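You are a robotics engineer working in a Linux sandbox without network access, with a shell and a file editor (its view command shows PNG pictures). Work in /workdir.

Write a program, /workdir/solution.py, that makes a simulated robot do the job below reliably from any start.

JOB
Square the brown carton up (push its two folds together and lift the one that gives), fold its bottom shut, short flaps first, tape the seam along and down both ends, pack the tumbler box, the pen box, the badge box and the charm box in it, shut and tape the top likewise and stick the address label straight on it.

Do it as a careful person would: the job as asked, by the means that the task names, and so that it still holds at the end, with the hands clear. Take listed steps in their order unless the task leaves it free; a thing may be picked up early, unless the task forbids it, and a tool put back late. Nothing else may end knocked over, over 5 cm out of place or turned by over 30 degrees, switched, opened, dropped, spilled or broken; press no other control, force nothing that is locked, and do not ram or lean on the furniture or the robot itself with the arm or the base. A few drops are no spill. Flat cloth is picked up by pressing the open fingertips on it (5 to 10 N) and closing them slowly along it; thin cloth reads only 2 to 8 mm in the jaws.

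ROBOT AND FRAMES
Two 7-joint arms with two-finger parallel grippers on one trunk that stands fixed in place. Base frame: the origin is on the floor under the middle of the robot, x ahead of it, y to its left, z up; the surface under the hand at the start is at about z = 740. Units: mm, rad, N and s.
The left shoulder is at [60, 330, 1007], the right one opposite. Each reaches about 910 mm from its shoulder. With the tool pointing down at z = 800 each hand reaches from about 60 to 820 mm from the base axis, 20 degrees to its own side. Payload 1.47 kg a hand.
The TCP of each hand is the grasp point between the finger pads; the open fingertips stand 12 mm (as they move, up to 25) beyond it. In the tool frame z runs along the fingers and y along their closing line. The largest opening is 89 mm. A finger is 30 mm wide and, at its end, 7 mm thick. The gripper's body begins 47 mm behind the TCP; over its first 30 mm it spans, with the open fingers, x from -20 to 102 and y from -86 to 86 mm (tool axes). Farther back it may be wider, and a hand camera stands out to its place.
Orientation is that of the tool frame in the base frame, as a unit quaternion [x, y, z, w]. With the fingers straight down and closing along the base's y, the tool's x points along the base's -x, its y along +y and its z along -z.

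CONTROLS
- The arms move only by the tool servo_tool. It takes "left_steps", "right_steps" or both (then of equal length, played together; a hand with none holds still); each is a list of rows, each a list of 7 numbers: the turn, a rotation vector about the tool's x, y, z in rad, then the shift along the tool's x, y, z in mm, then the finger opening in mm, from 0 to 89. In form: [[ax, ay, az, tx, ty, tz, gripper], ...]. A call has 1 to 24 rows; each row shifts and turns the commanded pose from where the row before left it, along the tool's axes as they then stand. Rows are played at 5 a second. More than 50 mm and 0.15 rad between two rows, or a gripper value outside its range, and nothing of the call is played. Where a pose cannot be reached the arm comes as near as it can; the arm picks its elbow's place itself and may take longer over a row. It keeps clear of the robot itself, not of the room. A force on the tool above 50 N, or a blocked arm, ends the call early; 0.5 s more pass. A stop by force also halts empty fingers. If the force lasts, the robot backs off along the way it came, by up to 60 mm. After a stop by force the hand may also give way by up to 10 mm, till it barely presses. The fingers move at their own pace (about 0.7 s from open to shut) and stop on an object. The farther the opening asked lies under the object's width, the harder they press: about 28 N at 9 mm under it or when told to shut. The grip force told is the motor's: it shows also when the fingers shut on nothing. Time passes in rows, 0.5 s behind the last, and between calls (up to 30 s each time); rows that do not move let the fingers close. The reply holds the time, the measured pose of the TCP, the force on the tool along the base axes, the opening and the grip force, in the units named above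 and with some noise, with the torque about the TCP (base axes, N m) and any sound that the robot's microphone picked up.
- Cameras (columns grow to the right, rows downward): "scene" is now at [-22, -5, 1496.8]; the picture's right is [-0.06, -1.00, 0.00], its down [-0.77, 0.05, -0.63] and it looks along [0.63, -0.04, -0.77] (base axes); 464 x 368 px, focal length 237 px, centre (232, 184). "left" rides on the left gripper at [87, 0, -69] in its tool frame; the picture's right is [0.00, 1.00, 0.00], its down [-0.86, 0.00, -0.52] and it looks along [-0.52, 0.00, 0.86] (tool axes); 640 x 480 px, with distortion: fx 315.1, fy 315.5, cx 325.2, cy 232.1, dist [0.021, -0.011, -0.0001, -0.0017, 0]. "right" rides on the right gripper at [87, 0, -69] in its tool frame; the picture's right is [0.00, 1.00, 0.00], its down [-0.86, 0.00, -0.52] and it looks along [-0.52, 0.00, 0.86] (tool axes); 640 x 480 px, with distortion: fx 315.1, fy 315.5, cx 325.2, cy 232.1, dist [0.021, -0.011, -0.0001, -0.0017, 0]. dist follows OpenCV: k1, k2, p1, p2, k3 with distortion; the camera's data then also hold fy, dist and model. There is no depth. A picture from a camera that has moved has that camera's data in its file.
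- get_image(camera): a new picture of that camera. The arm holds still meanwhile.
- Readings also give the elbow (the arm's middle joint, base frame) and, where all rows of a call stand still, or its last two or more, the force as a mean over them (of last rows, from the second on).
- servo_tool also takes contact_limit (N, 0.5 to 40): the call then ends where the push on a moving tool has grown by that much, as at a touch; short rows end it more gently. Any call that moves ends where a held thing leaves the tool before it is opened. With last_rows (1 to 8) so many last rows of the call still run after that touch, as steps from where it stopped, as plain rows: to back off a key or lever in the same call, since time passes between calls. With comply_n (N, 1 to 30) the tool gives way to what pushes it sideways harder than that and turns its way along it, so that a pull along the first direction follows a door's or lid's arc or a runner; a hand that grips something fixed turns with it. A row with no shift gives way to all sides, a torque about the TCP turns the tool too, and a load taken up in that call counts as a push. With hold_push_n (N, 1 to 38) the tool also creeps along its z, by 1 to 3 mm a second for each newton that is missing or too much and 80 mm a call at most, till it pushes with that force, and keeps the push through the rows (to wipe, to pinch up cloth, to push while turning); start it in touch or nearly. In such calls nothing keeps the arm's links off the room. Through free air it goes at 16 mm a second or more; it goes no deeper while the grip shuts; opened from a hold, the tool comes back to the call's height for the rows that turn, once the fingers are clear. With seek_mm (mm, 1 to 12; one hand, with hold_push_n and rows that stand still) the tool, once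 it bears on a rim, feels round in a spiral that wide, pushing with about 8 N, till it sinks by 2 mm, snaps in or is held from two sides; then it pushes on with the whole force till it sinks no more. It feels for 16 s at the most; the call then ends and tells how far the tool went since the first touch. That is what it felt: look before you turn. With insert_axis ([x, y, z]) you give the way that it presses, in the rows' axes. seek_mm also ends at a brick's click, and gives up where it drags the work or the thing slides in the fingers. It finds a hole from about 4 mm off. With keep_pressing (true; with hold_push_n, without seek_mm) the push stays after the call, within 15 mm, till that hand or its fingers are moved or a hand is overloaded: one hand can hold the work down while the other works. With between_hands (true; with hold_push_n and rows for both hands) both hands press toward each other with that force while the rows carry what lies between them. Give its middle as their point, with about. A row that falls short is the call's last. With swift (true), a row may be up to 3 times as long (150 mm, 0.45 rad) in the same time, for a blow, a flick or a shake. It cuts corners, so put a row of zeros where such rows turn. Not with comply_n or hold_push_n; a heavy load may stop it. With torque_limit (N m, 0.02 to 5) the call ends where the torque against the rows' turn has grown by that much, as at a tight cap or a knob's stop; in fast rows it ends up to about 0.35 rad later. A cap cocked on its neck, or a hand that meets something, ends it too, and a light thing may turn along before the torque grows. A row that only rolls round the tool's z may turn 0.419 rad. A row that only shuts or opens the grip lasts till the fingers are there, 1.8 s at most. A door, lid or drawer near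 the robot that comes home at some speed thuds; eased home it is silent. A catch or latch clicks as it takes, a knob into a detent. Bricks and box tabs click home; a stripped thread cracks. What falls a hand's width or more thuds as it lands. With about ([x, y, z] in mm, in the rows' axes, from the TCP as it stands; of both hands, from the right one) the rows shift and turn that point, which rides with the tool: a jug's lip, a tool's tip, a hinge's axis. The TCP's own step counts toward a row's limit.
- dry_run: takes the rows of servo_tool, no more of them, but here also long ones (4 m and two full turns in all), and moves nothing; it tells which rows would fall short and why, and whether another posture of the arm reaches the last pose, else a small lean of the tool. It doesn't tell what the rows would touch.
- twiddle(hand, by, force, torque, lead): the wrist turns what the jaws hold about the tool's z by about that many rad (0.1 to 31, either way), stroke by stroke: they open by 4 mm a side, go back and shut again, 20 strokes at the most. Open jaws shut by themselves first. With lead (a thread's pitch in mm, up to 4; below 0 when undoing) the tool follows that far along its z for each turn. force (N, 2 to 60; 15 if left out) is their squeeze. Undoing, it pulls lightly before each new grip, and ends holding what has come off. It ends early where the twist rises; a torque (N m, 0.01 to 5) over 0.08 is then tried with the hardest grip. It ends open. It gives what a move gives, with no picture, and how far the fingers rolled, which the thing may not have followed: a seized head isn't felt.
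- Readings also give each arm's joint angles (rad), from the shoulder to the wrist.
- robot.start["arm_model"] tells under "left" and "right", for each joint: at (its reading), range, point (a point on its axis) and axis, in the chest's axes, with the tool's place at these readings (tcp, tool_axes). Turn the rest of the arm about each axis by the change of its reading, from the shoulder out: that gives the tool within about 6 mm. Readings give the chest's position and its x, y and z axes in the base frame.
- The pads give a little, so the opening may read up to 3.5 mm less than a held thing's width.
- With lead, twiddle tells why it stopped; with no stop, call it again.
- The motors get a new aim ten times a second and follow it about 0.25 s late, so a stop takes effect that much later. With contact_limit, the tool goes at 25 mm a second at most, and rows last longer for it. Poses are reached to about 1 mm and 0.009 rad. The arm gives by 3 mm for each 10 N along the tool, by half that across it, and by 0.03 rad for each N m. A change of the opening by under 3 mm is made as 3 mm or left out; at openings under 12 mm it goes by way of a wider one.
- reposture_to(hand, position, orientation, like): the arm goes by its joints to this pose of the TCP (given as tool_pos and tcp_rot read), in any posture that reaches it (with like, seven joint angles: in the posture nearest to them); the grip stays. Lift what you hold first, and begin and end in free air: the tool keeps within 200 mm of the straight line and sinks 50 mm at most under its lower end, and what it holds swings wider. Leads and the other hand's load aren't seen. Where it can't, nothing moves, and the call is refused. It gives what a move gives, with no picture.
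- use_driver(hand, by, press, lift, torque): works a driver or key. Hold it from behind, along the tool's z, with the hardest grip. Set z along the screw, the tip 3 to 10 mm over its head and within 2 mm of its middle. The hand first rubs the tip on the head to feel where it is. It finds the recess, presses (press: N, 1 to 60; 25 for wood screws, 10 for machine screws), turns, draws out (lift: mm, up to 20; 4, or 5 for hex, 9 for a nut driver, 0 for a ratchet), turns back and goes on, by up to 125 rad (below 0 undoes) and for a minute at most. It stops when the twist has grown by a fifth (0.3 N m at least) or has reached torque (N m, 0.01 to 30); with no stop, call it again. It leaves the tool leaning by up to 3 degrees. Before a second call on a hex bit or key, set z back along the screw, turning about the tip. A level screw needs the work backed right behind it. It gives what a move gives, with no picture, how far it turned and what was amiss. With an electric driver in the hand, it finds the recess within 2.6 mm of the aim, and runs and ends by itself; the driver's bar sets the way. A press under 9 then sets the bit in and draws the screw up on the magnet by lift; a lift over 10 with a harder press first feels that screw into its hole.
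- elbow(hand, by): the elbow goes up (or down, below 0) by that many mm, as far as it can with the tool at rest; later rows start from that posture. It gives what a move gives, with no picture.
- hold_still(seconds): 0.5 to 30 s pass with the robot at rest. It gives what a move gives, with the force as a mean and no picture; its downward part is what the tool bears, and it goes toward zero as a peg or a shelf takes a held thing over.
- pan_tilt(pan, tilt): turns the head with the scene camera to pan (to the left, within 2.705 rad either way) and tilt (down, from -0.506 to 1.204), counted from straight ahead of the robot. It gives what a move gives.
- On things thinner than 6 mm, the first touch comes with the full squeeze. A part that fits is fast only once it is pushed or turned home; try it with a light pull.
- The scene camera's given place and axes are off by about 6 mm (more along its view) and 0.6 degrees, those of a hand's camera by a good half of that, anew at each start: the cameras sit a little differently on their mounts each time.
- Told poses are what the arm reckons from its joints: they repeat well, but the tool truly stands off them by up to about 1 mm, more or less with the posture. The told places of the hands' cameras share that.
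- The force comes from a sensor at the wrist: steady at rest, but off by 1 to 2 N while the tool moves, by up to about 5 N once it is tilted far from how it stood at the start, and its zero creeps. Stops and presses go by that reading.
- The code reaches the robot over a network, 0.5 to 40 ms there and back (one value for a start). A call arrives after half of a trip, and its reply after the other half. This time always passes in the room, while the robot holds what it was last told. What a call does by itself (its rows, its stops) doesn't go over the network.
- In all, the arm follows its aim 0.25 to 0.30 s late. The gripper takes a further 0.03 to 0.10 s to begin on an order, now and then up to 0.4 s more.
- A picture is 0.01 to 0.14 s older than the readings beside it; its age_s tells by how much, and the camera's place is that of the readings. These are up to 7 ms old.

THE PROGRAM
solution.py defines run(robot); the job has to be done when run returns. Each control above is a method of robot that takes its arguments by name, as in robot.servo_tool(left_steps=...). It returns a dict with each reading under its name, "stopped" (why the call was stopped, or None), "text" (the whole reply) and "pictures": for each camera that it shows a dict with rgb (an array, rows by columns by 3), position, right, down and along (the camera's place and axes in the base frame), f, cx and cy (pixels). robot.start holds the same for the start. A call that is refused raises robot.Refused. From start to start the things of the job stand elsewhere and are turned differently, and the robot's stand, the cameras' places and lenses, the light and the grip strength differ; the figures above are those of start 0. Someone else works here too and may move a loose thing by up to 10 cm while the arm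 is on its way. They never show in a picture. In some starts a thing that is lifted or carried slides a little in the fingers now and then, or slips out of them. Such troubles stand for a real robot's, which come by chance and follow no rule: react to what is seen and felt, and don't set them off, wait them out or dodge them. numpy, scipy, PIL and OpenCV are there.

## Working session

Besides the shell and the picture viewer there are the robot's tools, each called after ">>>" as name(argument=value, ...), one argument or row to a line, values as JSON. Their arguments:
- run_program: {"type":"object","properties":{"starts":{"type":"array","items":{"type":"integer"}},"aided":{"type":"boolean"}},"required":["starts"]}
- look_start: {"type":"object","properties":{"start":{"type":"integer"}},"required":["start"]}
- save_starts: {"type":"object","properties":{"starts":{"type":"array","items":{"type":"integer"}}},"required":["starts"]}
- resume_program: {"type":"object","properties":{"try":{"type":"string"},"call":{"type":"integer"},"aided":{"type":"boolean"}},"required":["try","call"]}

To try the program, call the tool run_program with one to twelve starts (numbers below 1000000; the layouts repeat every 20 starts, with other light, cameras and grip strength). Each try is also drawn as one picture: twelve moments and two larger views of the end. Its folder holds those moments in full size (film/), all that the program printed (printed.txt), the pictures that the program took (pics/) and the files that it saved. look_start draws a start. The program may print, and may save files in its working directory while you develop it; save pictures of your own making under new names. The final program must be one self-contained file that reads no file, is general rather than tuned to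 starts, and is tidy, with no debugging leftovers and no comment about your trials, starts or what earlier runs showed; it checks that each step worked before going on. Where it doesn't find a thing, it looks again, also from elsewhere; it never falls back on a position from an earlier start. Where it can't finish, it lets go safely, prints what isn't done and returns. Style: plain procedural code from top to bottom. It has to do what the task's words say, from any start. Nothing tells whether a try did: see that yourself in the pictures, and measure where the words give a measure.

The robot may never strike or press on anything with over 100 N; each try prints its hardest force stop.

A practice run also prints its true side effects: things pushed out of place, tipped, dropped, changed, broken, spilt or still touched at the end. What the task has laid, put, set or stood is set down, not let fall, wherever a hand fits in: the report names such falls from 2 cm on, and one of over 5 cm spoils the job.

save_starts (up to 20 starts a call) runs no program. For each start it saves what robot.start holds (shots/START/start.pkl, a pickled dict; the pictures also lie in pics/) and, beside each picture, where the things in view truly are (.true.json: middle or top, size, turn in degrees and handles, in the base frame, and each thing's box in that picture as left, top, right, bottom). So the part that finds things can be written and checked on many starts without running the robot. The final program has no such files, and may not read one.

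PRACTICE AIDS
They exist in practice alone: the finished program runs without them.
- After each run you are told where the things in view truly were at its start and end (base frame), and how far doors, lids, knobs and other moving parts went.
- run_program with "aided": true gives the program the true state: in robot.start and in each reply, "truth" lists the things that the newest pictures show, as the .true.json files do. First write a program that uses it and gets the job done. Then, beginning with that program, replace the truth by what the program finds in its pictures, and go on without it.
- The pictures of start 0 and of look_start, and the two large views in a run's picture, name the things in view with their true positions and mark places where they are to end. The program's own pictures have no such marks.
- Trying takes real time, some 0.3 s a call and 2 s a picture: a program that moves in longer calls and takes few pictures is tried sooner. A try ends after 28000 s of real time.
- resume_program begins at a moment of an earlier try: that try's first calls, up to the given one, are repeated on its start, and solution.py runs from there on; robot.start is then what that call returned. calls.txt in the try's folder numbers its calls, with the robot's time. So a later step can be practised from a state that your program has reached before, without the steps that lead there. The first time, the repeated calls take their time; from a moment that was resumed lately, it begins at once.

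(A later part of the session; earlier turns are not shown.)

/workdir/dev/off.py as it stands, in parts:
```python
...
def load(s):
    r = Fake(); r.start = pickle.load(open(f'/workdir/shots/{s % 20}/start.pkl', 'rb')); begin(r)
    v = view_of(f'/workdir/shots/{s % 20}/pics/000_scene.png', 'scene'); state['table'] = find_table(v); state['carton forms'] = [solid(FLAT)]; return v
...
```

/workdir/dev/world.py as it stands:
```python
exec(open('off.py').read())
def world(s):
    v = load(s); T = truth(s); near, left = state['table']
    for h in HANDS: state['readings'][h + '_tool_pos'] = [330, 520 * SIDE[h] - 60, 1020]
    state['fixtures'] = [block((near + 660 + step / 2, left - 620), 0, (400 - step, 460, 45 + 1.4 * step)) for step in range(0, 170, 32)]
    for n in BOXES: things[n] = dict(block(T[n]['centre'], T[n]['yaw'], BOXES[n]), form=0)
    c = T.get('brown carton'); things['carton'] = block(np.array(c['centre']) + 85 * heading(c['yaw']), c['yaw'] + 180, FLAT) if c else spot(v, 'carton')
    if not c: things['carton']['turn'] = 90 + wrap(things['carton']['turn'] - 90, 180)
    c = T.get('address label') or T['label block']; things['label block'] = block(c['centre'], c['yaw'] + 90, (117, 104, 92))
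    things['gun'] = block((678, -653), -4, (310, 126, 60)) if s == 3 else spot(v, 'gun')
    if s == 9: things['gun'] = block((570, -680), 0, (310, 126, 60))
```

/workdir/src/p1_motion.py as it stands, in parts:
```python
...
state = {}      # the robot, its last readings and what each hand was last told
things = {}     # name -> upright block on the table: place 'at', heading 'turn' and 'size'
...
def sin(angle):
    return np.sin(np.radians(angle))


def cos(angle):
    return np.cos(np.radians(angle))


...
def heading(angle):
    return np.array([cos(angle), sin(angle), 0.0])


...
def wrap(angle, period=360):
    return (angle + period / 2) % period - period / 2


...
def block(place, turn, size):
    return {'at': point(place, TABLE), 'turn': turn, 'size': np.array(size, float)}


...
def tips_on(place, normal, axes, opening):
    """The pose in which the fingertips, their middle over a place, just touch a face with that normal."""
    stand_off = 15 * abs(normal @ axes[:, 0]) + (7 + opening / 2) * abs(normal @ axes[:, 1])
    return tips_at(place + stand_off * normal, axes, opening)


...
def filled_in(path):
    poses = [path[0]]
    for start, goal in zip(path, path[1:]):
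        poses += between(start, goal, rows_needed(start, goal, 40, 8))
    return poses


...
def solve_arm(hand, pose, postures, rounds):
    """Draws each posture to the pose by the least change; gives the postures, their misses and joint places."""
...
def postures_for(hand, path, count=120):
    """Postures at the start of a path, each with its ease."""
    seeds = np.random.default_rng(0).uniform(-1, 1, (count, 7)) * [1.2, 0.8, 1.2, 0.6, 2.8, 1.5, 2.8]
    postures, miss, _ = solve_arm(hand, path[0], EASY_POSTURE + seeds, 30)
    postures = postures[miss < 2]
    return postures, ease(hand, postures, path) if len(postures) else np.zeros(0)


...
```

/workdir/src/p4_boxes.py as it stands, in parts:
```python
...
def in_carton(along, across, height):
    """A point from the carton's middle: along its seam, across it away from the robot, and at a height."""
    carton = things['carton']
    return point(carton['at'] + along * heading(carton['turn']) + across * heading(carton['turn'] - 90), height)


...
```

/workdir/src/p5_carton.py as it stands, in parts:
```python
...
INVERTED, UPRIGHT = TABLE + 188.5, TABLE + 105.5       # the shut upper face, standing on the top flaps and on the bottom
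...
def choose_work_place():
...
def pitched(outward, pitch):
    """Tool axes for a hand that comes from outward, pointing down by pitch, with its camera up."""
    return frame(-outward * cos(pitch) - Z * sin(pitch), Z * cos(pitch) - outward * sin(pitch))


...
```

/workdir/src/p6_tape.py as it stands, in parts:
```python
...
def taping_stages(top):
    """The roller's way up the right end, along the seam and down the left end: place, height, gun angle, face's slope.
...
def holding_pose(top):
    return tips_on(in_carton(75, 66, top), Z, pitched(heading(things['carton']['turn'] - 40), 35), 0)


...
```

```bash
cd /workdir/runs; grep -n "== tape_seam" 038_start12/log.txt; awk '/== poise_gun/{f=1} f{print} /== flip_carton/{exit}' 038_start12/log.txt | cut -c1-200 | awk 'NR<=210'
```

```text
125:295 == tape_seam 928.5
325 == poise_gun 928.5
328 poise_gun<tape_seam r [ 453 -567 1020] F[-0.3 -0.4 -4. ] w21.8 g28  
328 HUB v17 [80.4 -8.2] true centre [44.8  5.3 17.8] handle [-49.2  -0.9   0. ]
329 change_posture<change_posture r [ 453 -566 1052] F[-0.5  0.  -4.1] w21.8 g28  
335 change_posture<change_posture r [ 588 -384 1190] F[ 0.6  1.5 -2.6] w21.8 g28  
335 POSTURE right [ 0.2 -0.4 -0.8  2.2 -0.1  0.9 -0.5] [-0.  -0.4 -0.1  2.3  2.3  0.3 -0.5] 
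336 poise_gun<tape_seam r [ 587 -384 1190] F[ 0.6  1.5 -2.6] w21.8 g28  
339 poise_gun<tape_seam r [ 588 -384 1191] F[-0.1  1.4 -3. ] w21.8 g27  
342 poise_gun<tape_seam r [ 588 -386 1192] F[-0.1  1.3 -3. ] w21.8 g28  
345 poise_gun<tape_seam r [ 589 -387 1191] F[ 0.1  1.7 -2.7] w21.8 g28  
346 HUB v18 [83.6 -3.1] true centre [45.2  8.6 17.6] handle [-46.6  -6.1  -0. ]
346 == can_follow right
346    -> can_follow False
351 change_posture<change_posture r [ 592 -388 1190] F[ 0.1  1.3 -3. ] w21.8 g28  
351 POSTURE right [ 0.  -0.1 -0.5  2.   1.4  1.2  2.3] [-0.  -0.1 -0.5  1.9  1.3  1.4  2.3] 
351 HUB v19 [83.3 -2.8] true centre [45.3  8.1 17. ] handle [-46.8  -6.7   0.7]
351 == can_follow right
351    -> can_follow False
356 change_posture<change_posture r [ 592 -389 1192] F[ 0.2  1.6 -3. ] w21.8 g28  
356 POSTURE right [-0.  -0.1 -0.5  1.9  1.3  1.4  2.3] [-0.6 -0.1  0.   1.9  1.3  1.4  2.3] 
356 HUB v20 [83.  -2.8] true centre [45.4  8.3 17.6] handle [-46.5  -6.2   0.3]
356 == can_follow right
356    -> can_follow False
358 change_posture<change_posture r [ 591 -389 1191] F[ 0.3  1.5 -3. ] w21.8 g28  
358 POSTURE right [-0.6 -0.1  0.   1.9  1.3  1.4  2.3] [-0.3 -0.1 -0.3  1.9  1.3  1.4  2.3] 
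358 HUB v21 [83.8 -3. ] true centre [46.4  8.4 17.5] handle [-46.4  -6.6   0.5]
358 == can_follow right
358    -> can_follow False
361 change_posture<change_posture r [ 591 -390 1192] F[ 0.   1.3 -3. ] w21.8 g28  
361 POSTURE right [-0.3 -0.1 -0.3  1.9  1.3  1.4  2.3] [ 0.3 -0.1 -0.8  1.9  1.3  1.3  2.3] 
361 HUB v22 [83.8 -3. ] true centre [45.9  8.5 17.1] handle [-46.6  -6.3   0.2]
361 == can_follow right
361    -> can_follow False
364 change_posture<change_posture r [ 592 -388 1191] F[ 0.1  1.3 -3.1] w21.8 g28  
364 POSTURE right [ 0.3 -0.1 -0.8  1.9  1.3  1.3  2.3] [ 0.9 -0.3 -1.3  1.9  1.1  1.1  2.4] 
364 HUB v23 [83.5 -2.8] true centre [45.8  8.8 16.7] handle [-47.   -6.1   0.8]
364 == run_tape 928.5
368 run_tape<tape_seam r [ 672 -531  969] F[-0.1  1.2 -3.2] w21.8 g28  
368 == roll -8
370 roll<run_tape r [ 657 -504  970] F[ 0.1  1.2 -3.2] w21.8 g28  
370 roll<run_tape r [ 654 -503  970] F[ 2.5 -2.7 -2.7] w21.8 g28 : rip 
371 roll<run_tape r [ 652 -503  971] F[ 3.5 -5.1 -2.4] w21.8 g28  
372 roll<run_tape r [ 652 -502  971] F[ 4.  -6.2 -2.1] w21.8 g28  
373 roll<run_tape r [ 652 -501  984] F[ 3.6 -5.1 -4.1] w22.6 g28 : rip 
374 roll<run_tape r [ 651 -501  984] F[ 5.2 -6.9 -2.9] w22.6 g28  
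375 roll<run_tape r [ 651 -500  997] F[ 4.  -6.2 -4.3] w22.9 g28  
376 roll<run_tape r [ 650 -500 1010] F[ 4.2 -7.  -4. ] w22.9 g28 : rip 
376    -> roll 6.8
379 round_corner<run_tape r [ 644 -486 1046] F[ 3.3 -5.4  1.4] w22.9 g28 : rip 
380 round_corner<run_tape r [ 642 -479 1048] F[ 0.3  1.  -2.2] w21.8 g28  
380 == roll 1
383 roll<run_tape r [ 609 -421 1104] F[0.2 1.3 4.5] w22.6 g28  
384 roll<run_tape r [ 609 -421 1104] F[0.1 1.3 5.8] w22.6 g28  
386 roll<run_tape r [ 592 -391 1111] F[ 0.8 -0.1  8.2] w22.6 g28 : rip 
388 roll<run_tape r [ 574 -360 1117] F[1.  0.2 7. ] w22.6 g28 : rip 
390 roll<run_tape r [ 555 -327 1122] F[0.7 0.  7.5] w22.6 g28 : rip 
392 roll<run_tape r [ 537 -295 1126] F[0.8 0.4 7. ] w22.6 g28 : rip 
394 roll<run_tape r [ 518 -262 1128] F[-0.4  0.2  8. ] w21.8 g28 : rip, rip 
394    -> roll 2.4
394 == hold_beside_seam 928.5
396 back_off<hold_beside_seam l [ 464 -164  970] F[ 0.   0.  -0.2] w75.5  STOP stopped in row 3 (left hand): the held thing left the tool; the commanded pose is now the measured one
397 back_off<hold_beside_seam l [ 464 -164  971] F[ 0.   0.  -0.1] w75.5  
397 back_off<hold_beside_seam l [ 464 -164  970] F[-0.1 -0.1 -0.1] w75.5  
400 hold_beside_seam<run_tape l [ 530 -118  980] F[ 0.3  0.4 -0.5] w0.0  
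400 == bear_down left 22
401 bear_down<hold_beside_seam l [ 530 -119  955] F[-0.1  1.1 -0.2] w0.0  
402 bear_down<hold_beside_seam l [ 530 -119  954] F[-1.3  1.9  8. ] w0.0  
403 bear_down<hold_beside_seam l [ 532 -118  954] F[-2.5  3.8 17.4] w0.0  
404 bear_down<hold_beside_seam l [ 532 -117  954] F[-3.1  4.6 21.8] w0.0  
404    -> bear_down -1.1
404 == roll 2.3605515302259006
406 roll<run_tape r [ 494 -218 1131] F[ 0.5 -0.1  6.4] w21.8 g28 : rip 
408 roll<run_tape r [ 468 -175 1129] F[0.8 0.4 7.2] w21.8 g28 : rip 
411 roll<run_tape r [ 444 -131 1123] F[0.4 0.3 7.1] w21.8 g28 : rip 
413 roll<run_tape r [ 420  -88 1113] F[1.1 0.4 7.3] w22.6 g28 : rip 
415 roll<run_tape r [ 397  -48 1099] F[0.9 0.  6.6] w22.6 g28 : rip 
415    -> roll 2.9
418 round_corner<run_tape r [ 393  -41 1092] F[ 0.   1.  -1.1] w21.8 g28  STOP stopped in row 11 (right hand): the force on the tool passed its limit at 56 N (the readings are from after th
418 RAISED run_tape RuntimeError('a move was stopped: stopped in row 11 (right hand): the force on the tool passed its limit at 56 N (the readings are from after the stop); the commanded pose is now t
418 == lift_gun 928.5
420 back_off<lift_gun r [ 386  -34 1089] F[ 0.4  1.4 -2.7] w21.8 g28  STOP stopped in row 4 (right hand): the force on the tool passed its limit at 52 N (the readings are from after the
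421 back_off<lift_gun r [ 377  -15 1083] F[-0.1  1.8 -2.7] w21.8 g28  STOP stopped in row 3 (left hand): the arm was blocked; the commanded pose is now the measured one
422 back_off<lift_gun r [ 376  -11 1122] F[  3.  -11.  -29.4] w30.3 g28 : snap 
425 lift_gun<tape_seam r [ 586 -387 1182] F[ 0.5  1.7 -2.7] w22.6 g28  
425 == lay_gun_down
430 travel<lay_gun_down r [ 522 -677  990] F[ 0.   0.3 -3.8] w21.8 g28  
431 lay_gun_down<tape_seam r [ 522 -676  822] F[-0.1 -0.3 -2.2] w21.8 g28  
431 == lower right
435 lower<lay_gun_down r [ 522 -677  774] F[ 0.  -0.2 -3. ] w21.8 g28  
436 lower<lay_gun_down r [ 522 -678  771] F[-0.4 -0.4  0.1] w21.8 g28  STOP stopped in row 5 (right hand): the force on the tool changed by as much as was asked; the commanded pose now l
436    -> lower -1.1
437 set_jaws<release r [ 522 -677  772] F[-0.4 -0.2  0. ] w55.5 g0  
440 back_off<lay_gun_down r [ 488 -679  900] F[-0.1 -0.1 -0.4] w55.5 g0  
440 back_off<lay_gun_down r [ 488 -679  900] F[-0.1  0.1 -0.2] w55.5 g0  
442 back_off<tape_seam l [ 542 -106 1057] F[ 0.3  0.4 -0.2] w0.0  
443 back_off<tape_seam l [ 542 -106 1056] F[ 0.2  0.5 -0.2] w0.0  
443 == keep_gun_at_home
445 travel<look r [ 526 -624 1032] F[ 0.  -0.3 -0.2] w88.8 g0  
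445 SPOT v24 gun [ 577.4 -660.1] 3.6 form 0 clear true [574.0, -657.0, 769.0] 3.0
445 == is_taped 928.5
450 travel<park l [ 328  461 1019] F[ 0.6 -0.3 -0.3] w0.0  
453 travel<look r [ 455 -244 1137] F[-0.1  0.  -0.2] w88.8  
453 SPOT v25 carton [ 505.7 -238.7] 119.6 form 0 clear true [ 505.5 -238.   876. ] 119.0 kbf=90 ktf=0 kw=90 fbf=90 lbf=90 ltf=-0 lw=90 rbf=90 rw=90
453 == tape_share
453    -> tape_share 1.0
457 travel<look r [ 548 -494  966] F[0.6 1.2 0.8] w88.8  
457 == tape_share
457    -> tape_share 1.0
461 travel<look l [445  20 965] F[ 0.2  0.5 -0.9] w88.8  
461 == tape_share
461    -> tape_share 0.0
461    -> is_taped False
465 travel<park r [ 330 -578 1020] F[ 0.   0.2 -0.2] w88.8  
465 == bridge_flaps 928.5
467 travel<bridge_flaps l [ 466 -170 1035] F[-0.3 -0.2  0. ] w75.5  
471 bridge_flaps<tape_seam l [ 466 -164  950] F[-2.7  2.9 13.6] w77.3  
471 == bear_down left 23
472 bear_down<bridge_flaps l [ 465 -164  950] F[0.7 0.4 2.5] w75.8  
473 bear_down<bridge_flaps l [ 465 -165  950] F[-1.6  2.  12.5] w77.0  
474 bear_down<bridge_flaps l [ 466 -164  949] F[-3.7  4.  21.5] w78.4  
474    -> bear_down -1.5
474 == take_gun
478 travel<look r [ 534 -630 1031] F[-0.1  0.  -0.1] w88.8  
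478 SPOT v28 gun [ 577.  -660.6] 363.4 form 0 clear 
481 travel<take_gun r [ 498 -681  878] F[0. 0. 0.] w55.5  
481 SPOT v29 gun [ 576.4 -661.4] 3.2 form 0 clear true [574.0, -657.0, 769.0] 3.0
483 take_gun<tape_seam r [ 520 -680  811] F[ 0.1  0.2 -0.1] w55.5  
486 take_gun<tape_seam r [ 532 -680  773] F[0.  0.2 0. ] w55.5  
487 set_jaws<take_gun r [ 533 -680  773] F[-1.7  0.5  2. ] w21.8  
487 HUB v30 [ 77.4 -11.4] true centre [43.4  4.3 17.2] handle [-49.9   4.4  -1.1]
489 take_gun<tape_seam r [ 532 -679  823] F[ 0.  -0.1 -4.4] w21.8 g28  
489 == poise_gun 928.5
492 poise_gun<tape_seam r [ 452 -564 1020] F[ 0.  -0.1 -4.2] w21.8 g28  
492 HUB v31 [91.   9.7] true centre [46.8 18.7 17.7] handle [-39.3 -16.8   0.3]
494 change_posture<change_posture r [ 453 -564 1052] F[ 0.1 -0.1 -4.5] w21.8 g28  
499 change_posture<change_posture r [ 582 -376 1192] F[ 1.   1.  -2.8] w21.8 g28  
499 POSTURE right [ 0.7 -0.7 -1.1  2.2 -0.6  1.  -0.1] [ 0.3 -0.3 -0.1  2.5  0.6 -0.5  1.3] 
499 poise_gun<tape_seam r [ 582 -376 1192] F[ 1.   1.  -2.8] w21.8 g28  
502 poise_gun<tape_seam r [ 585 -380 1201] F[ 0.6  1.5 -3.4] w21.8 g28  
505 poise_gun<tape_seam r [ 590 -390 1202] F[ 0.4  1.  -3.6] w21.8 g28  
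508 poise_gun<tape_seam r [ 594 -397 1197] F[ 0.3  1.4 -3. ] w21.8 g28  
509 HUB v32 [93.8 14.7] true centre [46.9 22.4 16.8] handle [-36.5 -20.1   0.4]
509 == can_follow right
509    -> can_follow False
511 change_posture<change_posture r [ 595 -399 1198] F[ 0.6  1.2 -3.3] w21.8 g28  
511 POSTURE right [-0.6  0.1  0.   1.7  1.2  1.6  2.4] [-0.7  0.2  0.2  1.5  1.1  1.6  2.5] 
511 HUB v33 [94.1 15.2] true centre [47.  22.4 17.4] handle [-36.  -20.7   0.4]
511 == can_follow right
511    -> can_follow False
516 change_posture<change_posture r [ 596 -399 1200] F[ 0.4  1.2 -3.5] w21.8 g28  
516 POSTURE right [-0.7  0.2  0.2  1.5  1.1  1.6  2.5] [-0.7  0.2  0.2  1.5  1.1  1.6  2.5] 
516 HUB v34 [93.8 14.8] true centre [47.4 21.8 17.3] handle [-36.2 -21.1   0.5]
516 == can_follow right
516    -> can_follow False
531 POSTURE right [-0.7  0.2  0.2  1.5  1.1  1.6  2.5] [ 0.4 -1.2 -0.4  2.5 -0.5  1.   1.8] the right arm has no posture for its next move
531 RAISED poise_gun RuntimeError('a move was stopped: the right arm has no posture for its next move')
531 == lift_gun 928.5
531 == lay_gun_down
535 travel<lay_gun_down r [ 532 -682  999] F[-0.2 -0.1 -4. ] w21.8 g28  
536 lay_gun_down<tape_seam r [ 531 -682  833] F[-0.3 -0.7 -1.2] w21.8 g28  
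536 == lower right
539 lower<lay_gun_down r [ 531 -682  785] F[-0.7 -0.2 -1.3] w21.8 g28  
542 lower<lay_gun_down r [ 532 -682  774] F[-0.2 -0.7 -1.4] w21.8 g28  STOP stopped in row 10 (right hand): the force on the tool changed by as much as was asked; the commanded pose now 
542    -> lower 1.4
543 set_jaws<release r [ 532 -682  773] F[-0.2 -0.1  0. ] w55.5 g0  
546 back_off<lay_gun_down r [ 499 -684  900] F[0.  0.2 0.1] w55.5 g0  
546 back_off<lay_gun_down r [ 499 -684  900] F[ 0.  -0.1  0. ] w55.5 g0  
548 back_off<tape_seam l [ 467 -165 1049] F[ 0.1 -0.1  0. ] w75.5  
550 back_off<tape_seam l [ 467 -166 1050] F[0.1 0.  0.1] w75.5  
550 == keep_gun_at_home
552 travel<look r [ 538 -631 1030] F[ 0.  -0.3  0. ] w88.8 g0  
552 SPOT v35 gun [ 577.6 -665.6] 3.4 form 0 clear true [575.0, -662.0, 769.0] 3.0
552 == is_taped 928.5
556 travel<park l [ 330  459 1020] F[ 0.2 -0.2 -0.1] w75.5  
559 travel<look r [ 460 -247 1137] F[0.1 0.  0.2] w88.8  
559 SPOT v36 carton [ 508.1 -239. ] 119.6 form 0 clear true [ 509.  -239.5  876. ] 119.0 kbf=90 ktf=2 kw=90 fbf=90 lbf=90 ltf=-0 lw=90 rbf=90 rw=90
559 == tape_share
559    -> tape_share 1.0
562 travel<look r [ 553 -494  963] F[0.7 1.3 0.9] w88.8  
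562 == tape_share
562    -> tape_share 1.0
566 travel<look l [448  18 966] F[ 0.2  0.5 -0.6] w88.8  
566 == tape_share
566    -> tape_share 0.0
566    -> is_taped False
569 travel<park r [ 334 -578 1021] F[ 0.1  0.  -0.1] w88.8  
569 == bridge_flaps 928.5
571 travel<bridge_flaps l [ 471 -171 1034] F[0.5 0.2 0. ] w75.5  
576 bridge_flaps<tape_seam l [ 468 -167  951] F[-3.1  4.9 13.2] w77.7  
576 == bear_down left 23
576 bear_down<bridge_flaps l [ 468 -167  951] F[-0.5  1.2  4. ] w75.8  
577 bear_down<bridge_flaps l [ 468 -167  951] F[-1.3  3.  11.9] w77.3  
578 bear_down<bridge_flaps l [ 468 -168  950] F[-2.9  5.8 19.9] w78.4  
579 bear_down<bridge_flaps l [ 468 -168  950] F[-2.9  5.9 21.6] w78.8  
579    -> bear_down -0.5
579 == take_gun
582 travel<look r [ 539 -636 1030] F[0.  0.  0.1] w88.8  
582 SPOT v39 gun [ 577.9 -665.5] 363.4 form 0 clear 
584 travel<take_gun r [ 502 -686  876] F[ 0.1 -0.2  0.2] w55.5  
584 SPOT v40 gun [ 577.6 -666.4] 3.4 form 0 clear true [575.0, -662.0, 769.0] 3.0
586 take_gun<tape_seam r [ 522 -685  809] F[ 0.  -0.1  0.1] w55.5  
589 take_gun<tape_seam r [ 533 -684  771] F[ 0.  -0.1  0.3] w55.5  
590 set_jaws<take_gun r [ 534 -684  771] F[0.1 0.6 0.2] w21.8  
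590 HUB v41 [ 76.7 -14.1] true centre [42.7  0.9 17. ] handle [-50.6   2.6  -0.8]
592 take_gun<tape_seam r [ 533 -684  821] F[-0.1 -0.3 -4.1] w21.8 g28  
592 == poise_gun 928.5
596 poise_gun<tape_seam r [ 457 -565 1020] F[ 0.  -0.2 -4. ] w21.8 g28  
596 HUB v42 [ 80.  -10.4] true centre [43.9  3.3 17. ] handle [-49.2  -2.5   0.1]
597 change_posture<change_posture r [ 457 -565 1051] F[ 0.1 -0.7 -4.1] w21.8 g28  
603 change_posture<change_posture r [ 590 -385 1190] F[ 1.   1.2 -2.5] w21.8 g28  
```

```bash
cd /workdir/runs; ls 038_start12 | head -30; ls 038_start12/film; sed -n 1,5p 038_start12/calls.txt | cut -c1-300; awk '$2>393 && $2<426' 038_start12/calls.txt | cut -c1-160 | tail -30; grep -n "POSTURE left" 038_start12/log.txt | head -20
```

```text
at0031_survey.pkl
at0033_choose_work_place.pkl
at0130_square_up.pkl
at0207_stand_carton.pkl
at0295_fold_flaps.pkl
at0741_tape_seam.pkl
at0789_flip_carton.pkl
at0858_pack.pkl
at0914_pack.pkl
at0950_pack.pkl
calls.txt
film
film.png
log.txt
pics
printed.txt
solution.py
v01.json
v01.png
v02.json
v02.png
v03.json
v03.png
v04.json
v04.png
v05.json
v05.png
v06.json
v06.png
v07.json
00_0s.png
01_36s.png
02_73s.png
03_126s.png
04_180s.png
05_270s.png
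06_337s.png
07_465s.png
08_647s.png
09_803s.png
10_940s.png
11_1078s.png
1 3.9 s servo_tool
2 10.0 s reposture_to
3 11.0 s servo_tool
4 11.0 s get_image
5 16.1 s servo_tool
182 394.2 s servo_tool
183 395.9 s servo_tool
184 396.7 s servo_tool
185 397.4 s servo_tool
186 400.0 s servo_tool
187 401.3 s servo_tool
188 402.1 s servo_tool
189 402.9 s servo_tool
190 403.6 s servo_tool
191 406.0 s servo_tool
192 408.3 s servo_tool
193 410.7 s servo_tool
194 413.1 s servo_tool
195 415.4 s servo_tool
196 418.0 s servo_tool
197 419.6 s servo_tool
198 420.9 s servo_tool
199 422.0 s servo_tool
200 425.2 s servo_tool
22:29 POSTURE left [ 0.8 -0.  -0.3  2.5  0.3 -0.2 -0.3] [ 0.6 -0.2 -0.1  2.1 -0.   0.8  0. ] 
130:304 POSTURE left [-2.1  1.8  2.5  2.6 -1.1  1.8 -0.6] [-1.2 -0.7  1.7  1.7  1.1  1.  -0.8] 
477:748 POSTURE left [-1.1  1.5  1.5  2.4 -0.8  0.4 -0.8] [-0.9 -0.7  1.8  2.4  2.3  0.7  1.2] 
```

```bash
cd /workdir; cat dev/r3.py; cat dev/fake.py; cat dev/all.sh; grep -i -A3 "dry\|fall short" runs/037_start3/log.txt | cut -c1-420 | head -40
```

```text
def dry(hand, poses):
    poses = [measured(hand)] + poses
    rows = [np.r_[Rotation.from_matrix(a[1].T @ b[1]).as_rotvec(), a[1].T @ (b[0] - a[0]), b[2]].tolist() for a, b in zip(poses, poses[1:])]
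    return state['robot'].dry_run(**{hand + '_steps': rows})['text'][:330].replace('\n', ' | ')
def run(robot):
    begin(robot); state['table'] = 300, 400
    park('left'); park('right')
    things['carton'] = block((505, -228), 120, (247, 177, 20))
    for top in (INVERTED, UPRIGHT):
      travel('left', tips_on(in_carton(75, 66, top), Z, pitched(heading(things['carton']['turn'] - 40), 35), 0))
      for droop in (12, 0, -10):
       try:
        state['gun slip'] = 6, droop
        path = taping_path(top)
        log('TILT', 30 + droop, top, travel('right', *path))
        for part in (path[:4], path[4:11], path[11:17], path[17:22], path[22:]):
            r = _move({'right': part}); log('  ', reading('right', 'joint angles').round(2).tolist(), r or '')
        p = path[-1]
        log('wrist', p[0] - 247 * p[1][:, 2], reading('right', 'elbow'))
        log('out', dry('right', [taping_pose(124 + d, top - 48, 12) for d in range(10, 130, 10)]))
        log('-x', dry('right', [shifted(p, -d * X) for d in range(10, 130, 10)]))
        log('+z', dry('right', [shifted(p, d * Z) for d in range(20, 260, 20)]))
        _move({'right': [shifted(p, 120 * Z), taping_pose(40, top + 80, 36), hovering_pose(top, 60)]})
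       except (RuntimeError, robot.Refused) as e: log(e)
exec(open('world.py').read())
import copy, traceback
REAL = dict(globals())
class Kin:
    class Refused(Exception): pass
    def __init__(s, start):
        s.start = start; s.q = {h: np.array(start[h + '_joint angles'], float)[None] for h in HANDS}; s.w = {h: 89 for h in HANDS}; s.t = 0; s.cmd = {}
    def reply(s):
        r = {'stopped': None, 'text': '', 'clock': s.t}
        for h in HANDS:
            p, a, j, _ = arm_chain(h, s.q[h])
            r.update({h + '_tool_pos': p[0], h + '_tcp_rot': Rotation.from_matrix(a[0]).as_quat(), h + '_joint angles': s.q[h][0], h + '_elbow': j[0, 3],
                      h + '_contact_force': np.zeros(3), h + '_width': s.w[h], h + '_finger_force': 20})
        return r
    def servo_tool(s, left_steps=None, right_steps=None, **k):
        for h, rows in (('left', left_steps), ('right', right_steps)):
            if not rows: continue
            assert len(rows) <= 24
            p, a, _, _ = arm_chain(h, s.q[h]); p, a = p[0], a[0]
            for r in rows:
                assert np.linalg.norm(r[:3]) <= 0.15 and np.linalg.norm(r[3:6]) <= 50 and 0 <= r[6] <= 89, r
                p = p + a @ r[3:6]; a = a @ Rotation.from_rotvec(r[:3]).as_matrix(); s.w[h] = r[6]
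                s.q[h], miss, _ = solve_arm(h, (p, a), s.q[h], 4)
        s.t += 0.2 * len(left_steps or right_steps) + 0.6
        return s.reply()
    def dry_run(s, right_steps): assert len(right_steps) <= 24, len(right_steps); return {'text': 'ok'}
    def hold_still(s, seconds): s.t += seconds; return s.reply()
    def reposture_to(s, hand, position, like, orientation): s.q[hand] = np.array(like)[None]; s.t += 4; print('P' + hand[0], end=' '); return s.reply()
_move = move
def move(paths, *a, **k):
    r = _move(paths, *a, **k)
    if r: print('[%s: %s]' % ('<'.join(f.name for f in traceback.extract_stack()[-2:-6:-1] if f.name != 'go'), r), end=' ')
    return r
_cp = change_posture
def change_posture(*a):
    r = _cp(*a)
    if r and 'no posture' in r: print('[%s: %s]' % ('<'.join(f.name for f in traceback.extract_stack()[-3:-6:-1]), r), end=' ')
    if r and 'no posture' in r and os.environ.get('V'):
        hand, path, _ = a; print('\n  at', aim(hand)[0], reading(hand, 'joint angles'), 'clear now %.0f' % clearance([aim(hand)], others(), state['load'][hand]), 'to', path[0][0], len(path))
        height = max(TABLE + max(170, things['carton']['size'][2]) + 100, TABLE + 100 + np.linalg.norm(np.reshape(state['load'][hand], (-1, 3)), axis=1).max(initial=0))
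        print('  path alone %.2f' % max(postures_for(hand, path, 200)[1], default=-9))
        for entry in [raised(hand, path[0], height), raised(hand, (np.array([380, 400 * SIDE[hand], height]), *path[0][1:]), height)]:
            q, sc = postures_for(hand, way_over(hand, entry, path[0]) + path[1:]); print('  entry', entry[0], len(q), (sc > 0.05).sum(), 'best %.2f' % max(sc, default=-9), 'swing', sorted(round(swing_room(hand, x)) for x in q[sc > 0.05])[-4:])
    return r
def picture(c): return None
def spot(view, name): return dict(copy.deepcopy(things[name]), clear=True, form=0) if name != 'carton' else dict(things[name], size=np.array(state['carton forms'][0][0], float), clear=True, form=0)
def find_flat_carton():
    if 'goal' in state: things['carton'] = state.pop('goal')
    state['carton forms'] = [solid(FLAT)]; find('carton')
_pd = plan_drag
def plan_drag(c): w, p = _pd(c); state['goal'] = w[-1]; print('drag', end=' '); return w, p
def holds(h, w): return True
def hub_in_hand(): return np.array([80., 0]) + (np.array([4, DROOP]) if 'gun' not in things else 0)
def push_on(*a): return PUSH if a[1] != 135 else 0
def tape_share(*a): return 1
def sample(*a): return np.array([99])
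def coloured(*a): return 0
def match(view, name, shapes, at, turns): return dict(at=at, turn=turns[0], seen=1)
def bear_down(h, pose, n): go(h, pose); return 0
def lower(h, pose): go(h, pose); return 0
def force(h):
    n = sys._getframe(1).f_code.co_name, sys._getframe(2).f_code.co_name
    return -5 * heading(things['carton']['turn']) if 'raise_fold' in n else 10 * SIDE[h] * Y if 'turn_carton' in n else np.zeros(3)
def survey(): [park(h) for h in HANDS]
_carry = carry
def carry(name, hand, *a): print('%s:%s' % (hand[0], name[:3]), end=' '); return _carry(name, hand, *a)
_begin = begin
FAKE = dict(globals())
for s in map(int, sys.argv[1:]):
    DROOP = 12 * (s % 2); begin = _begin
    globals().update({n: REAL[n] for n in ('picture', 'spot', 'sample', 'coloured', 'match')}); world(s); globals().update({n: FAKE[n] for n in ('picture', 'spot', 'sample', 'coloured', 'match')}); t0 = time.time(); k = Kin(state['robot'].start); state['robot'] = k; state['readings'].update(k.reply()); state['aim'] = {h: (*measured(h)[:2], 89) for h in HANDS}
    for key in ('gun home', 'roller at', 'goal', 'carton held'): state.pop(key, None)
    def begin(r): pass
    print(s, end=': '); run(k); print('   sim %.0f cpu %.0f' % (k.t, time.time() - t0), flush=True)
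#!/bin/bash
cd /workdir/dev; export OMP_NUM_THREADS=1; (python3 fake.py 0 1 2 3 4 5 6 7 8 9 > ../tmp/f0.txt 2>&1 &  python3 fake.py 10 11 12 13 14 15 16 17 18 19 > ../tmp/f1.txt 2>&1; wait); cat ../tmp/f0.txt ../tmp/f1.txt | sed 's/The carton is packed, taped and labelled./OK/; s/Not done.*//; s/the \(left\|right\) arm/\1/g; s/change_posture/cp/g' | grep -v "^   sim" | cut -c1-400
36 out right hand would fall short: row 1, 2, 3, 4, 5, 6, 7, 8, 9, 10, 11, 12 (row 1: the arm would meet the robot's body; short by 94.0 mm and 0.244 rad; no clear posture reaches the last pose from here; it does with the tool turned by [-0.052, -0.244, -0.035] rad about the base axes)
36 -x right hand would fall short: row 1, 2, 3, 4, 5, 6, 7, 8, 9, 10, 11, 12 (row 1: the arm would meet the robot's body; short by 97.0 mm and 0.244 rad; another posture of the arm reaches the last pose)
36 +z right hand would fall short: row 1, 2, 3, 4, 5, 6, 7, 8, 9, 10, 11, 12 (row 1: the arm would meet the robot's body; short by 76.0 mm and 0.244 rad; another posture of the arm reaches the last pose)
42 change_posture<change_posture r [ 586 -371 1191] F[-0.1 -0.3 -0.4] w0.0  
42 POSTURE right [-0.3 -1.3  1.4  2.5  0.2  0.5  3.1] [ 1.1 -0.6 -0.8  2.5  0.6 -0.6  0.8] 
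42 TILT 30 928.5 None
--
57 out right hand would fall short: row 3, 6, 7, 8, 9, 10, 11, 12 (row 3: the arm would meet the robot's body; short by 9.0 mm and 0.0 rad; another posture of the arm reaches the last pose)
57 -x every row is in reach
57 +z every row is in reach
66 change_posture<change_posture r [ 586 -372 1191] F[-0.1 -0.6 -0.5] w0.0  
--
82 out right hand would fall short: row 11, 12 (row 11: the arm would meet the robot's body; short by 10.0 mm and 0.0 rad; another posture of the arm reaches the last pose)
82 -x every row is in reach
82 +z every row is in reach
87 travel<run l [ 527 -110  872] F[-0.9  1.1  0.7] w0.0  
```

View /workdir/runs/038_start12/film/06_337s.png

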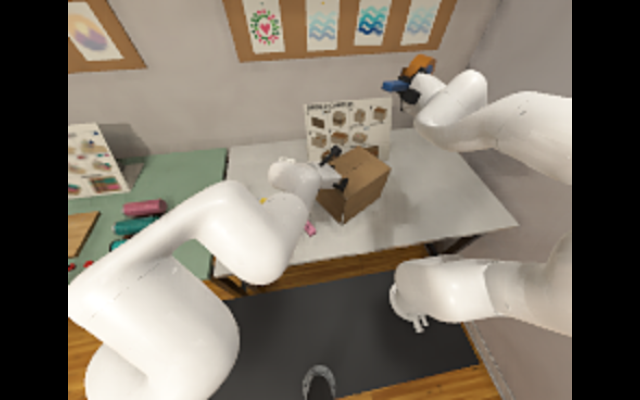

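```bash
cd /workdir/dev; cat world.py off.py g3.py; python3 - <<'E'
import pickle,numpy as np
np.set_printoptions(precision=2,suppress=True,linewidth=160)
s=pickle.load(open('/workdir/shots/0/start.pkl','rb'))
for h in ('left','right'):
    for k,v in s['arm_model'][h].items(): print(h,k,np.array(v).tolist())
E
```

```text
exec(open('off.py').read())
def world(s):
    v = load(s); T = truth(s); near, left = state['table']
    for h in HANDS: state['readings'][h + '_tool_pos'] = [330, 520 * SIDE[h] - 60, 1020]
    state['fixtures'] = [block((near + 660 + step / 2, left - 620), 0, (400 - step, 460, 45 + 1.4 * step)) for step in range(0, 170, 32)]
    for n in BOXES: things[n] = dict(block(T[n]['centre'], T[n]['yaw'], BOXES[n]), form=0)
    c = T.get('brown carton'); things['carton'] = block(np.array(c['centre']) + 85 * heading(c['yaw']), c['yaw'] + 180, FLAT) if c else spot(v, 'carton')
    if not c: things['carton']['turn'] = 90 + wrap(things['carton']['turn'] - 90, 180)
    c = T.get('address label') or T['label block']; things['label block'] = block(c['centre'], c['yaw'] + 90, (117, 104, 92))
    things['gun'] = block((678, -653), -4, (310, 126, 60)) if s == 3 else spot(v, 'gun')
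    if s == 9: things['gun'] = block((570, -680), 0, (310, 126, 60))
import json, glob, sys, time, pickle, os
for f in sorted(glob.glob('/workdir/src/p[1-8]_*.py')): exec(open(f).read())
np.set_printoptions(precision=1, suppress=True, linewidth=200)
def shot(p):
    c = json.load(open(p[:-4] + '.json')); c['rgb'] = cv2.imread(p)[..., ::-1].copy(); return c
class Fake:
    def get_image(self, camera): return {'pictures': {camera: self.s}}
def load(s):
    r = Fake(); r.start = pickle.load(open(f'/workdir/shots/{s % 20}/start.pkl', 'rb')); begin(r)
    v = view_of(f'/workdir/shots/{s % 20}/pics/000_scene.png', 'scene'); state['table'] = find_table(v); state['carton forms'] = [solid(FLAT)]; return v
def view_of(p, cam):
    state['robot'].s = shot(p); return picture(cam)
def hand_from_camera(p, hand):
    c = shot(p); C = np.column_stack([[0, 1, 0], [-0.8554, 0, -0.518], [-0.518, 0, 0.8554]])
    R = np.column_stack([c['right'], c['down'], c['along']]) @ C.T
    state['readings'][hand + '_tool_pos'] = c['position'] - R @ CAMERA_AT; state['readings'][hand + '_tcp_rot'] = Rotation.from_matrix(R).as_quat()
    state['readings'][HANDS[hand == 'left'] + '_tool_pos'] = [330, -520 * SIDE[hand] - 60, 1020]
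def truth(s):
    return {t['name']: t for f in glob.glob('/workdir/shots/%d/pics/*.true.json' % s) for t in json.load(open(f))['things']}
def overlay(v, shape, at, turn, im=None):
    if im is None: im = np.clip(cv2.cvtColor(cv2.merge([v['hue'], v['saturation'], v['value']]), cv2.COLOR_HSV2BGR) * 200, 0, 255).astype(np.uint8)
    m = silhouette(v, shape, at, turn); im[cv2.morphologyEx(m, cv2.MORPH_GRADIENT, np.ones((2, 2))) > 0] = (0, 0, 255); return im
exec(open('world.py').read())
np.set_printoptions(precision=2)
def follow(q, path):
    body=np.full(len(q),999.); j6=np.full(len(q),9.)
    for pose in filled_in(path):
        q, miss, j = solve_arm('right', pose, q, 3)
        body=np.minimum(body,np.linalg.norm(j[:,3,:2]-[-100,0],axis=1)); j6=np.minimum(j6,abs(q[:,5]))
    return q, j, body, j6
world(3); choose_work_place(); things.pop('gun')
for turn in (90,100,110,120):
  for top in (INVERTED,UPRIGHT):
    things['carton']=block(state['work place'],turn,(247,177,top-740))
    for t in (18,30,42):
        state['gun slip']=4,t-30; p=taping_path(top)
        q,sc=postures_for('right',p,200)
        Q,j,body,j6=follow(q,p)
        tot=np.minimum(sc,(body-200)/200); i=np.argmax(tot)
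        print(turn,top,t,'%.2f'%sc[i],q[i],Q[i],'elbow',j[i,3].round(),'body %.0f j6 %.2f n %d'%(body[i],j6[i],(tot>0.15).sum()))
left at [0.88122, -0.29025, -0.21293, 2.02947, -0.06178, 1.39591, -2.45481]
left range [[-3.05433, 3.05433], [-2.02458, 2.05949], [-3.05433, 3.05433], [-0.05236, 3.15905], [-3.05433, 3.05433], [-1.65806, 3.10669], [-3.05433, 3.05433]]
left point [[60.0, 330.0, 0.0], [60.0, 330.0, 0.0], [6.7, 394.7, 280.7], [46.5, 363.8, 295.4], [320.5, 144.9, 312.2], [320.5, 144.9, 312.2], [379.3, 96.6, 215.3]]
left axis [[0.0, 0.0, -1.0], [0.7715, 0.6362, 0.0], [0.182, -0.2208, -0.9582], [0.6253, 0.778, -0.0605], [-0.761, 0.6251, 0.1734], [0.6348, 0.7727, 0.0004], [-0.0006, 0.0001, 1.0]]
left slides [False, False, False, False, False, False, False]
left tcp [379.4, 96.6, 65.5]
left tool_axes [[-1.0, 0.001, -0.0006], [0.001, 1.0, -0.0001], [0.0006, -0.0001, -1.0]]
right at [1.30062, -0.72431, -0.75695, 2.22198, -0.47456, 1.50011, -2.41938]
right range [[-3.05433, 3.05433], [-2.02458, 2.05949], [-3.05433, 3.05433], [-0.05236, 3.15905], [-3.05433, 3.05433], [-1.65806, 3.10669], [-3.05433, 3.05433]]
right point [[60.0, -330.0, 0.0], [60.0, -330.0, 0.0], [8.2, -517.1, 219.4], [50.6, -499.2, 244.7], [334.1, -296.9, 289.2], [334.1, -296.9, 289.2], [391.2, -246.8, 192.2]]
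right axis [[0.0, 0.0, 1.0], [-0.9637, 0.2669, 0.0], [-0.1768, -0.6386, 0.7489], [-0.5634, 0.6896, 0.455], [0.7491, 0.6587, -0.0709], [-0.6604, 0.7509, -0.0009], [0.0005, -0.0008, -1.0]]
right slides [False, False, False, False, False, False, False]
right tcp [391.3, -246.9, 42.4]
right tool_axes [[-1.0, 0.0009, -0.0005], [0.0009, 1.0, -0.0008], [0.0005, -0.0008, -1.0]]
```

```bash
cd /workdir/dev; cat > h1.py <<'E'
exec(open('world.py').read())
np.set_printoptions(precision=2)
for s in range(20):
    world(s); choose_work_place(); print(s, state['work place'][:2], 'table', np.round(state['table']), 'gun', things['gun']['at'][:2].round(), round(wrap(things['gun']['turn'])), 'block', things['label block']['at'][:2], round(things['label block']['turn']))
world(12); choose_work_place(); things.pop('gun'); state['gun slip']=4,8
top=INVERTED
things['carton']=block((505,-238),120,(247,177,top-740))
seam=heading(120)
path = [tips_on(in_carton(70, 0, top + height), Z, pitched(seam, pitch), 76) for height, pitch in ((85, 60), (0, 60), (-5, 48), (-8, 35))]+[holding_pose(top)]
def follow(h,q,path):
    for pose in filled_in(path): q, miss, j = solve_arm(h, pose, q, 3)
    return q,j
gun=np.array([[ -a,0,0] for a in range(0,300,20)])
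def gunpts(top):
    out=[]
    for along,height,angle,_ in taping_stages(top)[9:]:
        ahead=-seam*cos(angle)-Z*sin(angle); up=Z*cos(angle)-seam*sin(angle)
        out+=[in_carton(along,0,height)-a*ahead+35*up for a in range(100,301,20)]
    return np.array(out)
G=gunpts(top)
q,sc=postures_for('left',path,200); q=np.vstack([[-1.2,-0.7,1.7,1.7,1.1,1.,-0.8],q[sc>0.12]]); sc=np.r_[0,sc[sc>0.12]]
Q,j=follow('left',q,path)
for i in [0]+list(np.argsort(-j[:,3,1]))[::5]:
    arm=np.vstack([np.linspace(j[i,3],j[i,5],12),np.linspace(j[i,5],path[-1][0],8)])
    print('%.2f'%sc[i],q[i],Q[i],'elbow',j[i,3].round(),'gap %.0f'%np.linalg.norm(arm[:,None]-G,axis=2).min())
E
OMP_NUM_THREADS=1 python3 h1.py
```

```text
0 [ 500. -230.] table [244. 372.] gun [ 466. -575.] 12 block [650.  75.] 0
1 [ 500. -200.] table [344. 380.] gun [ 620. -541.] 14 block [731.  95.] -3
2 [ 480. -230.] table [200. 424.] gun [ 545. -504.] -3 block [569. 124.] -11
3 [ 500. -230.] table [352. 328.] gun [ 678. -653.] -4 block [705.  17.] -18
4 [ 500. -230.] table [336. 316.] gun [ 562. -637.] 13 block [750.  25.] 0
5 [ 480. -180.] table [200. 460.] gun [ 482. -451.] 35 block [571. 189.] 12
6 [ 520. -230.] table [392. 472.] gun [ 602. -497.] -12 block [732. 224.] -2
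7 [ 500. -230.] table [364. 372.] gun [ 589. -593.] 8 block [750.  75.] 0
8 [ 510. -210.] table [292. 484.] gun [ 529. -493.] 13 block [700. 175.] 0
9 [ 500. -240.] table [244. 312.] gun [ 570. -680.] 0 block [643.  30.] -7
10 [ 500. -230.] table [288. 440.] gun [ 571. -495.] 22 block [740. 105.] -17
11 [ 470. -230.] table [200. 384.] gun [ 431. -592.] 10 block [600.  75.] 0
12 [ 500. -230.] table [256. 332.] gun [ 587. -643.] 6 block [667.  34.] -25
13 [ 500. -230.] table [240. 320.] gun [ 570. -653.] 4 block [670.  49.] 0
14 [ 530. -190.] table [404. 388.] gun [ 639. -568.] 11 block [800.  75.] 0
15 [ 500. -230.] table [232. 440.] gun [ 456. -513.] 12 block [650. 125.] 0
16 [ 500. -230.] table [344. 328.] gun [ 596. -611.] 21 block [703.  60.] -4
17 [ 500. -230.] table [276. 328.] gun [ 507. -659.] -11 block [700.  25.] 0
18 [ 520. -230.] table [400. 448.] gun [ 682. -504.] 31 block [856. 118.] -3
19 [ 520. -220.] table [388. 376.] gun [ 708. -627.] 36 block [706.  63.] -17
0.00 [-1.2 -0.7  1.7  1.7  1.1  1.  -0.8] [-1.82 -0.72  2.07  1.71  1.65  1.43 -2.  ] elbow [ 158.  136. 1211.] gap 95
0.36 [ 0.08  0.31  0.88  1.78 -0.25  0.65 -0.01] [-0.5   1.46  1.59  1.76 -0.87  0.76 -0.74] elbow [ 341.  423. 1041.] gap 120
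0.16 [-0.26  0.84  1.55  1.71 -1.06  0.97  0.43] [-0.5   1.45  1.59  1.76 -0.87  0.76 -0.74] elbow [ 341.  423. 1042.] gap 120
0.43 [ 0.12  0.3   0.83  1.78 -0.22  0.64 -0.04] [-0.5   1.45  1.59  1.76 -0.86  0.75 -0.75] elbow [ 341.  423. 1044.] gap 120
0.17 [ 2.89 -0.97 -1.5   1.7  -1.2   1.09  0.48] [ 2.65 -1.49 -1.52  1.75 -0.92  0.79 -0.72] elbow [ 342.  423. 1033.] gap 120
0.50 [ 0.28  0.26  0.65  1.79 -0.11  0.63 -0.1 ] [-0.5   1.38  1.54  1.77 -0.76  0.71 -0.8 ] elbow [ 338.  422. 1062.] gap 120
0.50 [ 0.31  0.25  0.61  1.79 -0.09  0.63 -0.12] [-0.5   1.36  1.53  1.77 -0.73  0.69 -0.82] elbow [ 337.  421. 1068.] gap 120
0.50 [ 0.38  0.24  0.53  1.79 -0.05  0.63 -0.14] [-0.5   1.31  1.5   1.78 -0.65  0.66 -0.86] elbow [ 334.  420. 1080.] gap 119
0.50 [ 0.45  0.23  0.45  1.79 -0.02  0.63 -0.16] [-0.49  1.25  1.46  1.79 -0.55  0.63 -0.92] elbow [ 331.  417. 1095.] gap 119
0.50 [ 0.57  0.22  0.33  1.79  0.03  0.63 -0.2 ] [-0.48  1.14  1.4   1.8  -0.37  0.58 -1.03] elbow [ 324.  409. 1121.] gap 117
0.50 [ 0.6   0.22  0.29  1.79  0.04  0.63 -0.21] [-0.48  1.11  1.38  1.81 -0.32  0.57 -1.06] elbow [ 321.  407. 1127.] gap 117
0.50 [ 0.66  0.21  0.23  1.79  0.07  0.63 -0.22] [-0.46  1.06  1.35  1.81 -0.21  0.56 -1.14] elbow [ 316.  401. 1141.] gap 116
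0.50 [ 0.82  0.21  0.06  1.79  0.13  0.63 -0.26] [-0.41  0.9   1.24  1.81  0.11  0.55 -1.35] elbow [ 300.  381. 1176.] gap 112
0.44 [ 0.91  0.21 -0.04  1.78  0.16  0.64 -0.28] [-0.36  0.81  1.16  1.81  0.3   0.57 -1.47] elbow [ 289.  365. 1194.] gap 110
0.38 [ 0.94  0.21 -0.08  1.78  0.18  0.64 -0.29] [-0.33  0.77  1.12  1.8   0.39  0.59 -1.53] elbow [ 283.  358. 1202.] gap 109
0.22 [ 1.02  0.21 -0.16  1.78  0.21  0.64 -0.31] [-0.24  0.66  0.98  1.79  0.6   0.64 -1.66] elbow [ 268.  336. 1220.] gap 108
0.18 [ 1.41  0.25 -0.6   1.77  0.38  0.67 -0.42] [ 0.51  0.45  0.02  1.73  1.18  0.97 -1.94] elbow [ 211.  244. 1249.] gap 105
0.30 [ 1.58  0.29 -0.79  1.77  0.47  0.69 -0.48] [ 0.75  0.46 -0.28  1.72  1.29  1.06 -1.97] elbow [ 198.  220. 1247.] gap 105
0.26 [-0.08  0.39  1.08  1.77 -0.42  0.68  0.09] [ 0.38  1.09  0.14  0.71 -2.27 -1.2   1.55] elbow [ 321.  218. 1096.] gap 120
0.32 [ 1.6   0.3  -0.82  1.77  0.49  0.7  -0.49] [ 0.79  0.47 -0.32  1.72  1.3   1.08 -1.97] elbow [ 196.  217. 1247.] gap 105
0.40 [ 1.74  0.35 -0.99  1.76  0.6   0.73 -0.56] [ 0.95  0.5  -0.53  1.71  1.38  1.15 -1.99] elbow [ 186.  199. 1243.] gap 105
0.47 [-1.28 -0.45  1.97  1.74  0.76  0.8  -0.65] [-2.04 -0.56  2.41  1.71  1.47  1.24 -2.  ] elbow [ 176.  178. 1235.] gap 105
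0.50 [-1.17 -0.82  1.59  1.7   1.21  1.09 -0.83] [-1.77 -0.8   1.95  1.71  1.73  1.52 -1.99] elbow [ 152.  119. 1196.] gap 91
```

```bash
cd /workdir; cut -c1-150 runs/037_start3/log.txt | grep -v "out \|-x \|+z \|<" | head -70
```

```text
11 POSTURE right [-1.  -0.6  0.7  2.3  0.4  1.4  2.6] [-0.5 -0.6 -0.4  2.5  0.1  1.  -1.9] 
20 POSTURE right [-0.5 -0.6 -0.4  2.5  0.1  1.  -1.9] [-0.1 -0.3  0.2  2.5  0.6 -0.5  1.3] 
20 TILT 42 928.5 None
25    [-0.7, 0.1, 0.18, 1.66, 1.13, 1.58, 2.42] 
28    [-0.72, 0.63, 0.12, 1.38, 1.05, 1.54, 2.17] 
31    [-0.48, -0.62, 0.43, 2.38, 0.97, 0.77, 2.05] 
34    [-0.41, -1.34, 1.07, 2.49, 0.81, 0.66, 2.55] 
36    [-0.32, -1.34, 1.37, 2.5, 0.23, 0.52, 3.06] the right arm fell short
36 wrist [106.2  93.7 987.8] [-191.9 -192.1 1083.9]
42 POSTURE right [-0.3 -1.3  1.4  2.5  0.2  0.5  3.1] [ 1.1 -0.6 -0.8  2.5  0.6 -0.6  0.8] 
42 TILT 30 928.5 None
46    [-0.08, -0.05, -0.43, 1.9, 1.29, 1.38, 2.33] 
49    [-0.31, 0.55, -0.44, 1.62, 1.46, 1.59, 1.99] 
52    [0.1, -0.6, 0.03, 2.52, 1.06, 0.39, 1.89] 
54    [-0.23, -1.16, 1.1, 2.66, 0.84, 0.23, 2.52] 
57    [-0.27, -1.71, 1.74, 2.55, 0.61, 0.33, 2.94] 
57 wrist [100.3  43.1 979.1] [-205.1 -203.1  958. ]
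66 POSTURE right [ 0.5 -0.5 -0.5  2.3  0.5  0.2  1.7] [ 0.1 -0.4 -0.2  2.3  2.3  0.3 -0.6] 
66 TILT 20 928.5 None
70    [0.2, -0.19, -0.62, 2.06, 1.37, 1.14, 2.25] 
73    [-0.05, 0.54, -0.74, 1.8, 1.72, 1.62, 1.9] 
76    [0.42, -0.63, -0.2, 2.55, 1.48, 0.2, 1.42] 
79    [-0.2, -0.88, 1.14, 2.44, 2.35, -0.17, 0.93] 
82    [-0.23, -1.83, 1.87, 2.59, 1.26, 0.18, 2.47] 
82 wrist [103.7   0.9 971. ] [-201.1 -217.   918. ]
87 the right arm finds no posture for its next move
90 TILT 30 845.5 None
94    [1.16, -0.38, -1.49, 2.06, 1.04, 1.02, 2.25] 
98    [1.78, -0.92, -2.14, 1.71, 0.68, 0.93, 2.12] 
100    [0.83, -0.62, -0.55, 2.68, 1.05, -0.05, 1.74] 
103    [1.01, -0.03, 0.3, 2.56, 1.45, -1.0, 1.72] 
105    [1.56, 0.9, -0.07, 2.11, 1.53, -1.41, 1.62] 
105 wrist [100.3  43.1 896.1] [  67.1  -67.9 1149. ]
113 POSTURE right [ 0.6 -0.4 -0.6  2.4  1.2  0.   1.1] [ 0.2 -0.4 -0.3  2.4  2.5  0.5 -0.9] 
113 TILT 20 845.5 None
118    [0.45, -0.12, -0.9, 2.18, 1.48, 1.14, 2.03] 
121    [0.01, 0.77, -0.84, 1.81, 1.88, 1.74, 1.78] 
124    [0.64, -0.54, -0.45, 2.57, 2.11, 0.2, 0.68] 
128    [-0.34, -1.03, 1.27, 2.51, 3.06, 0.01, 0.37] 
132    [-0.19, -1.95, 2.08, 2.53, 1.2, 0.19, 2.76] 
132 wrist [103.7   0.9 888. ] [-189.8 -235.9  876. ]
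```

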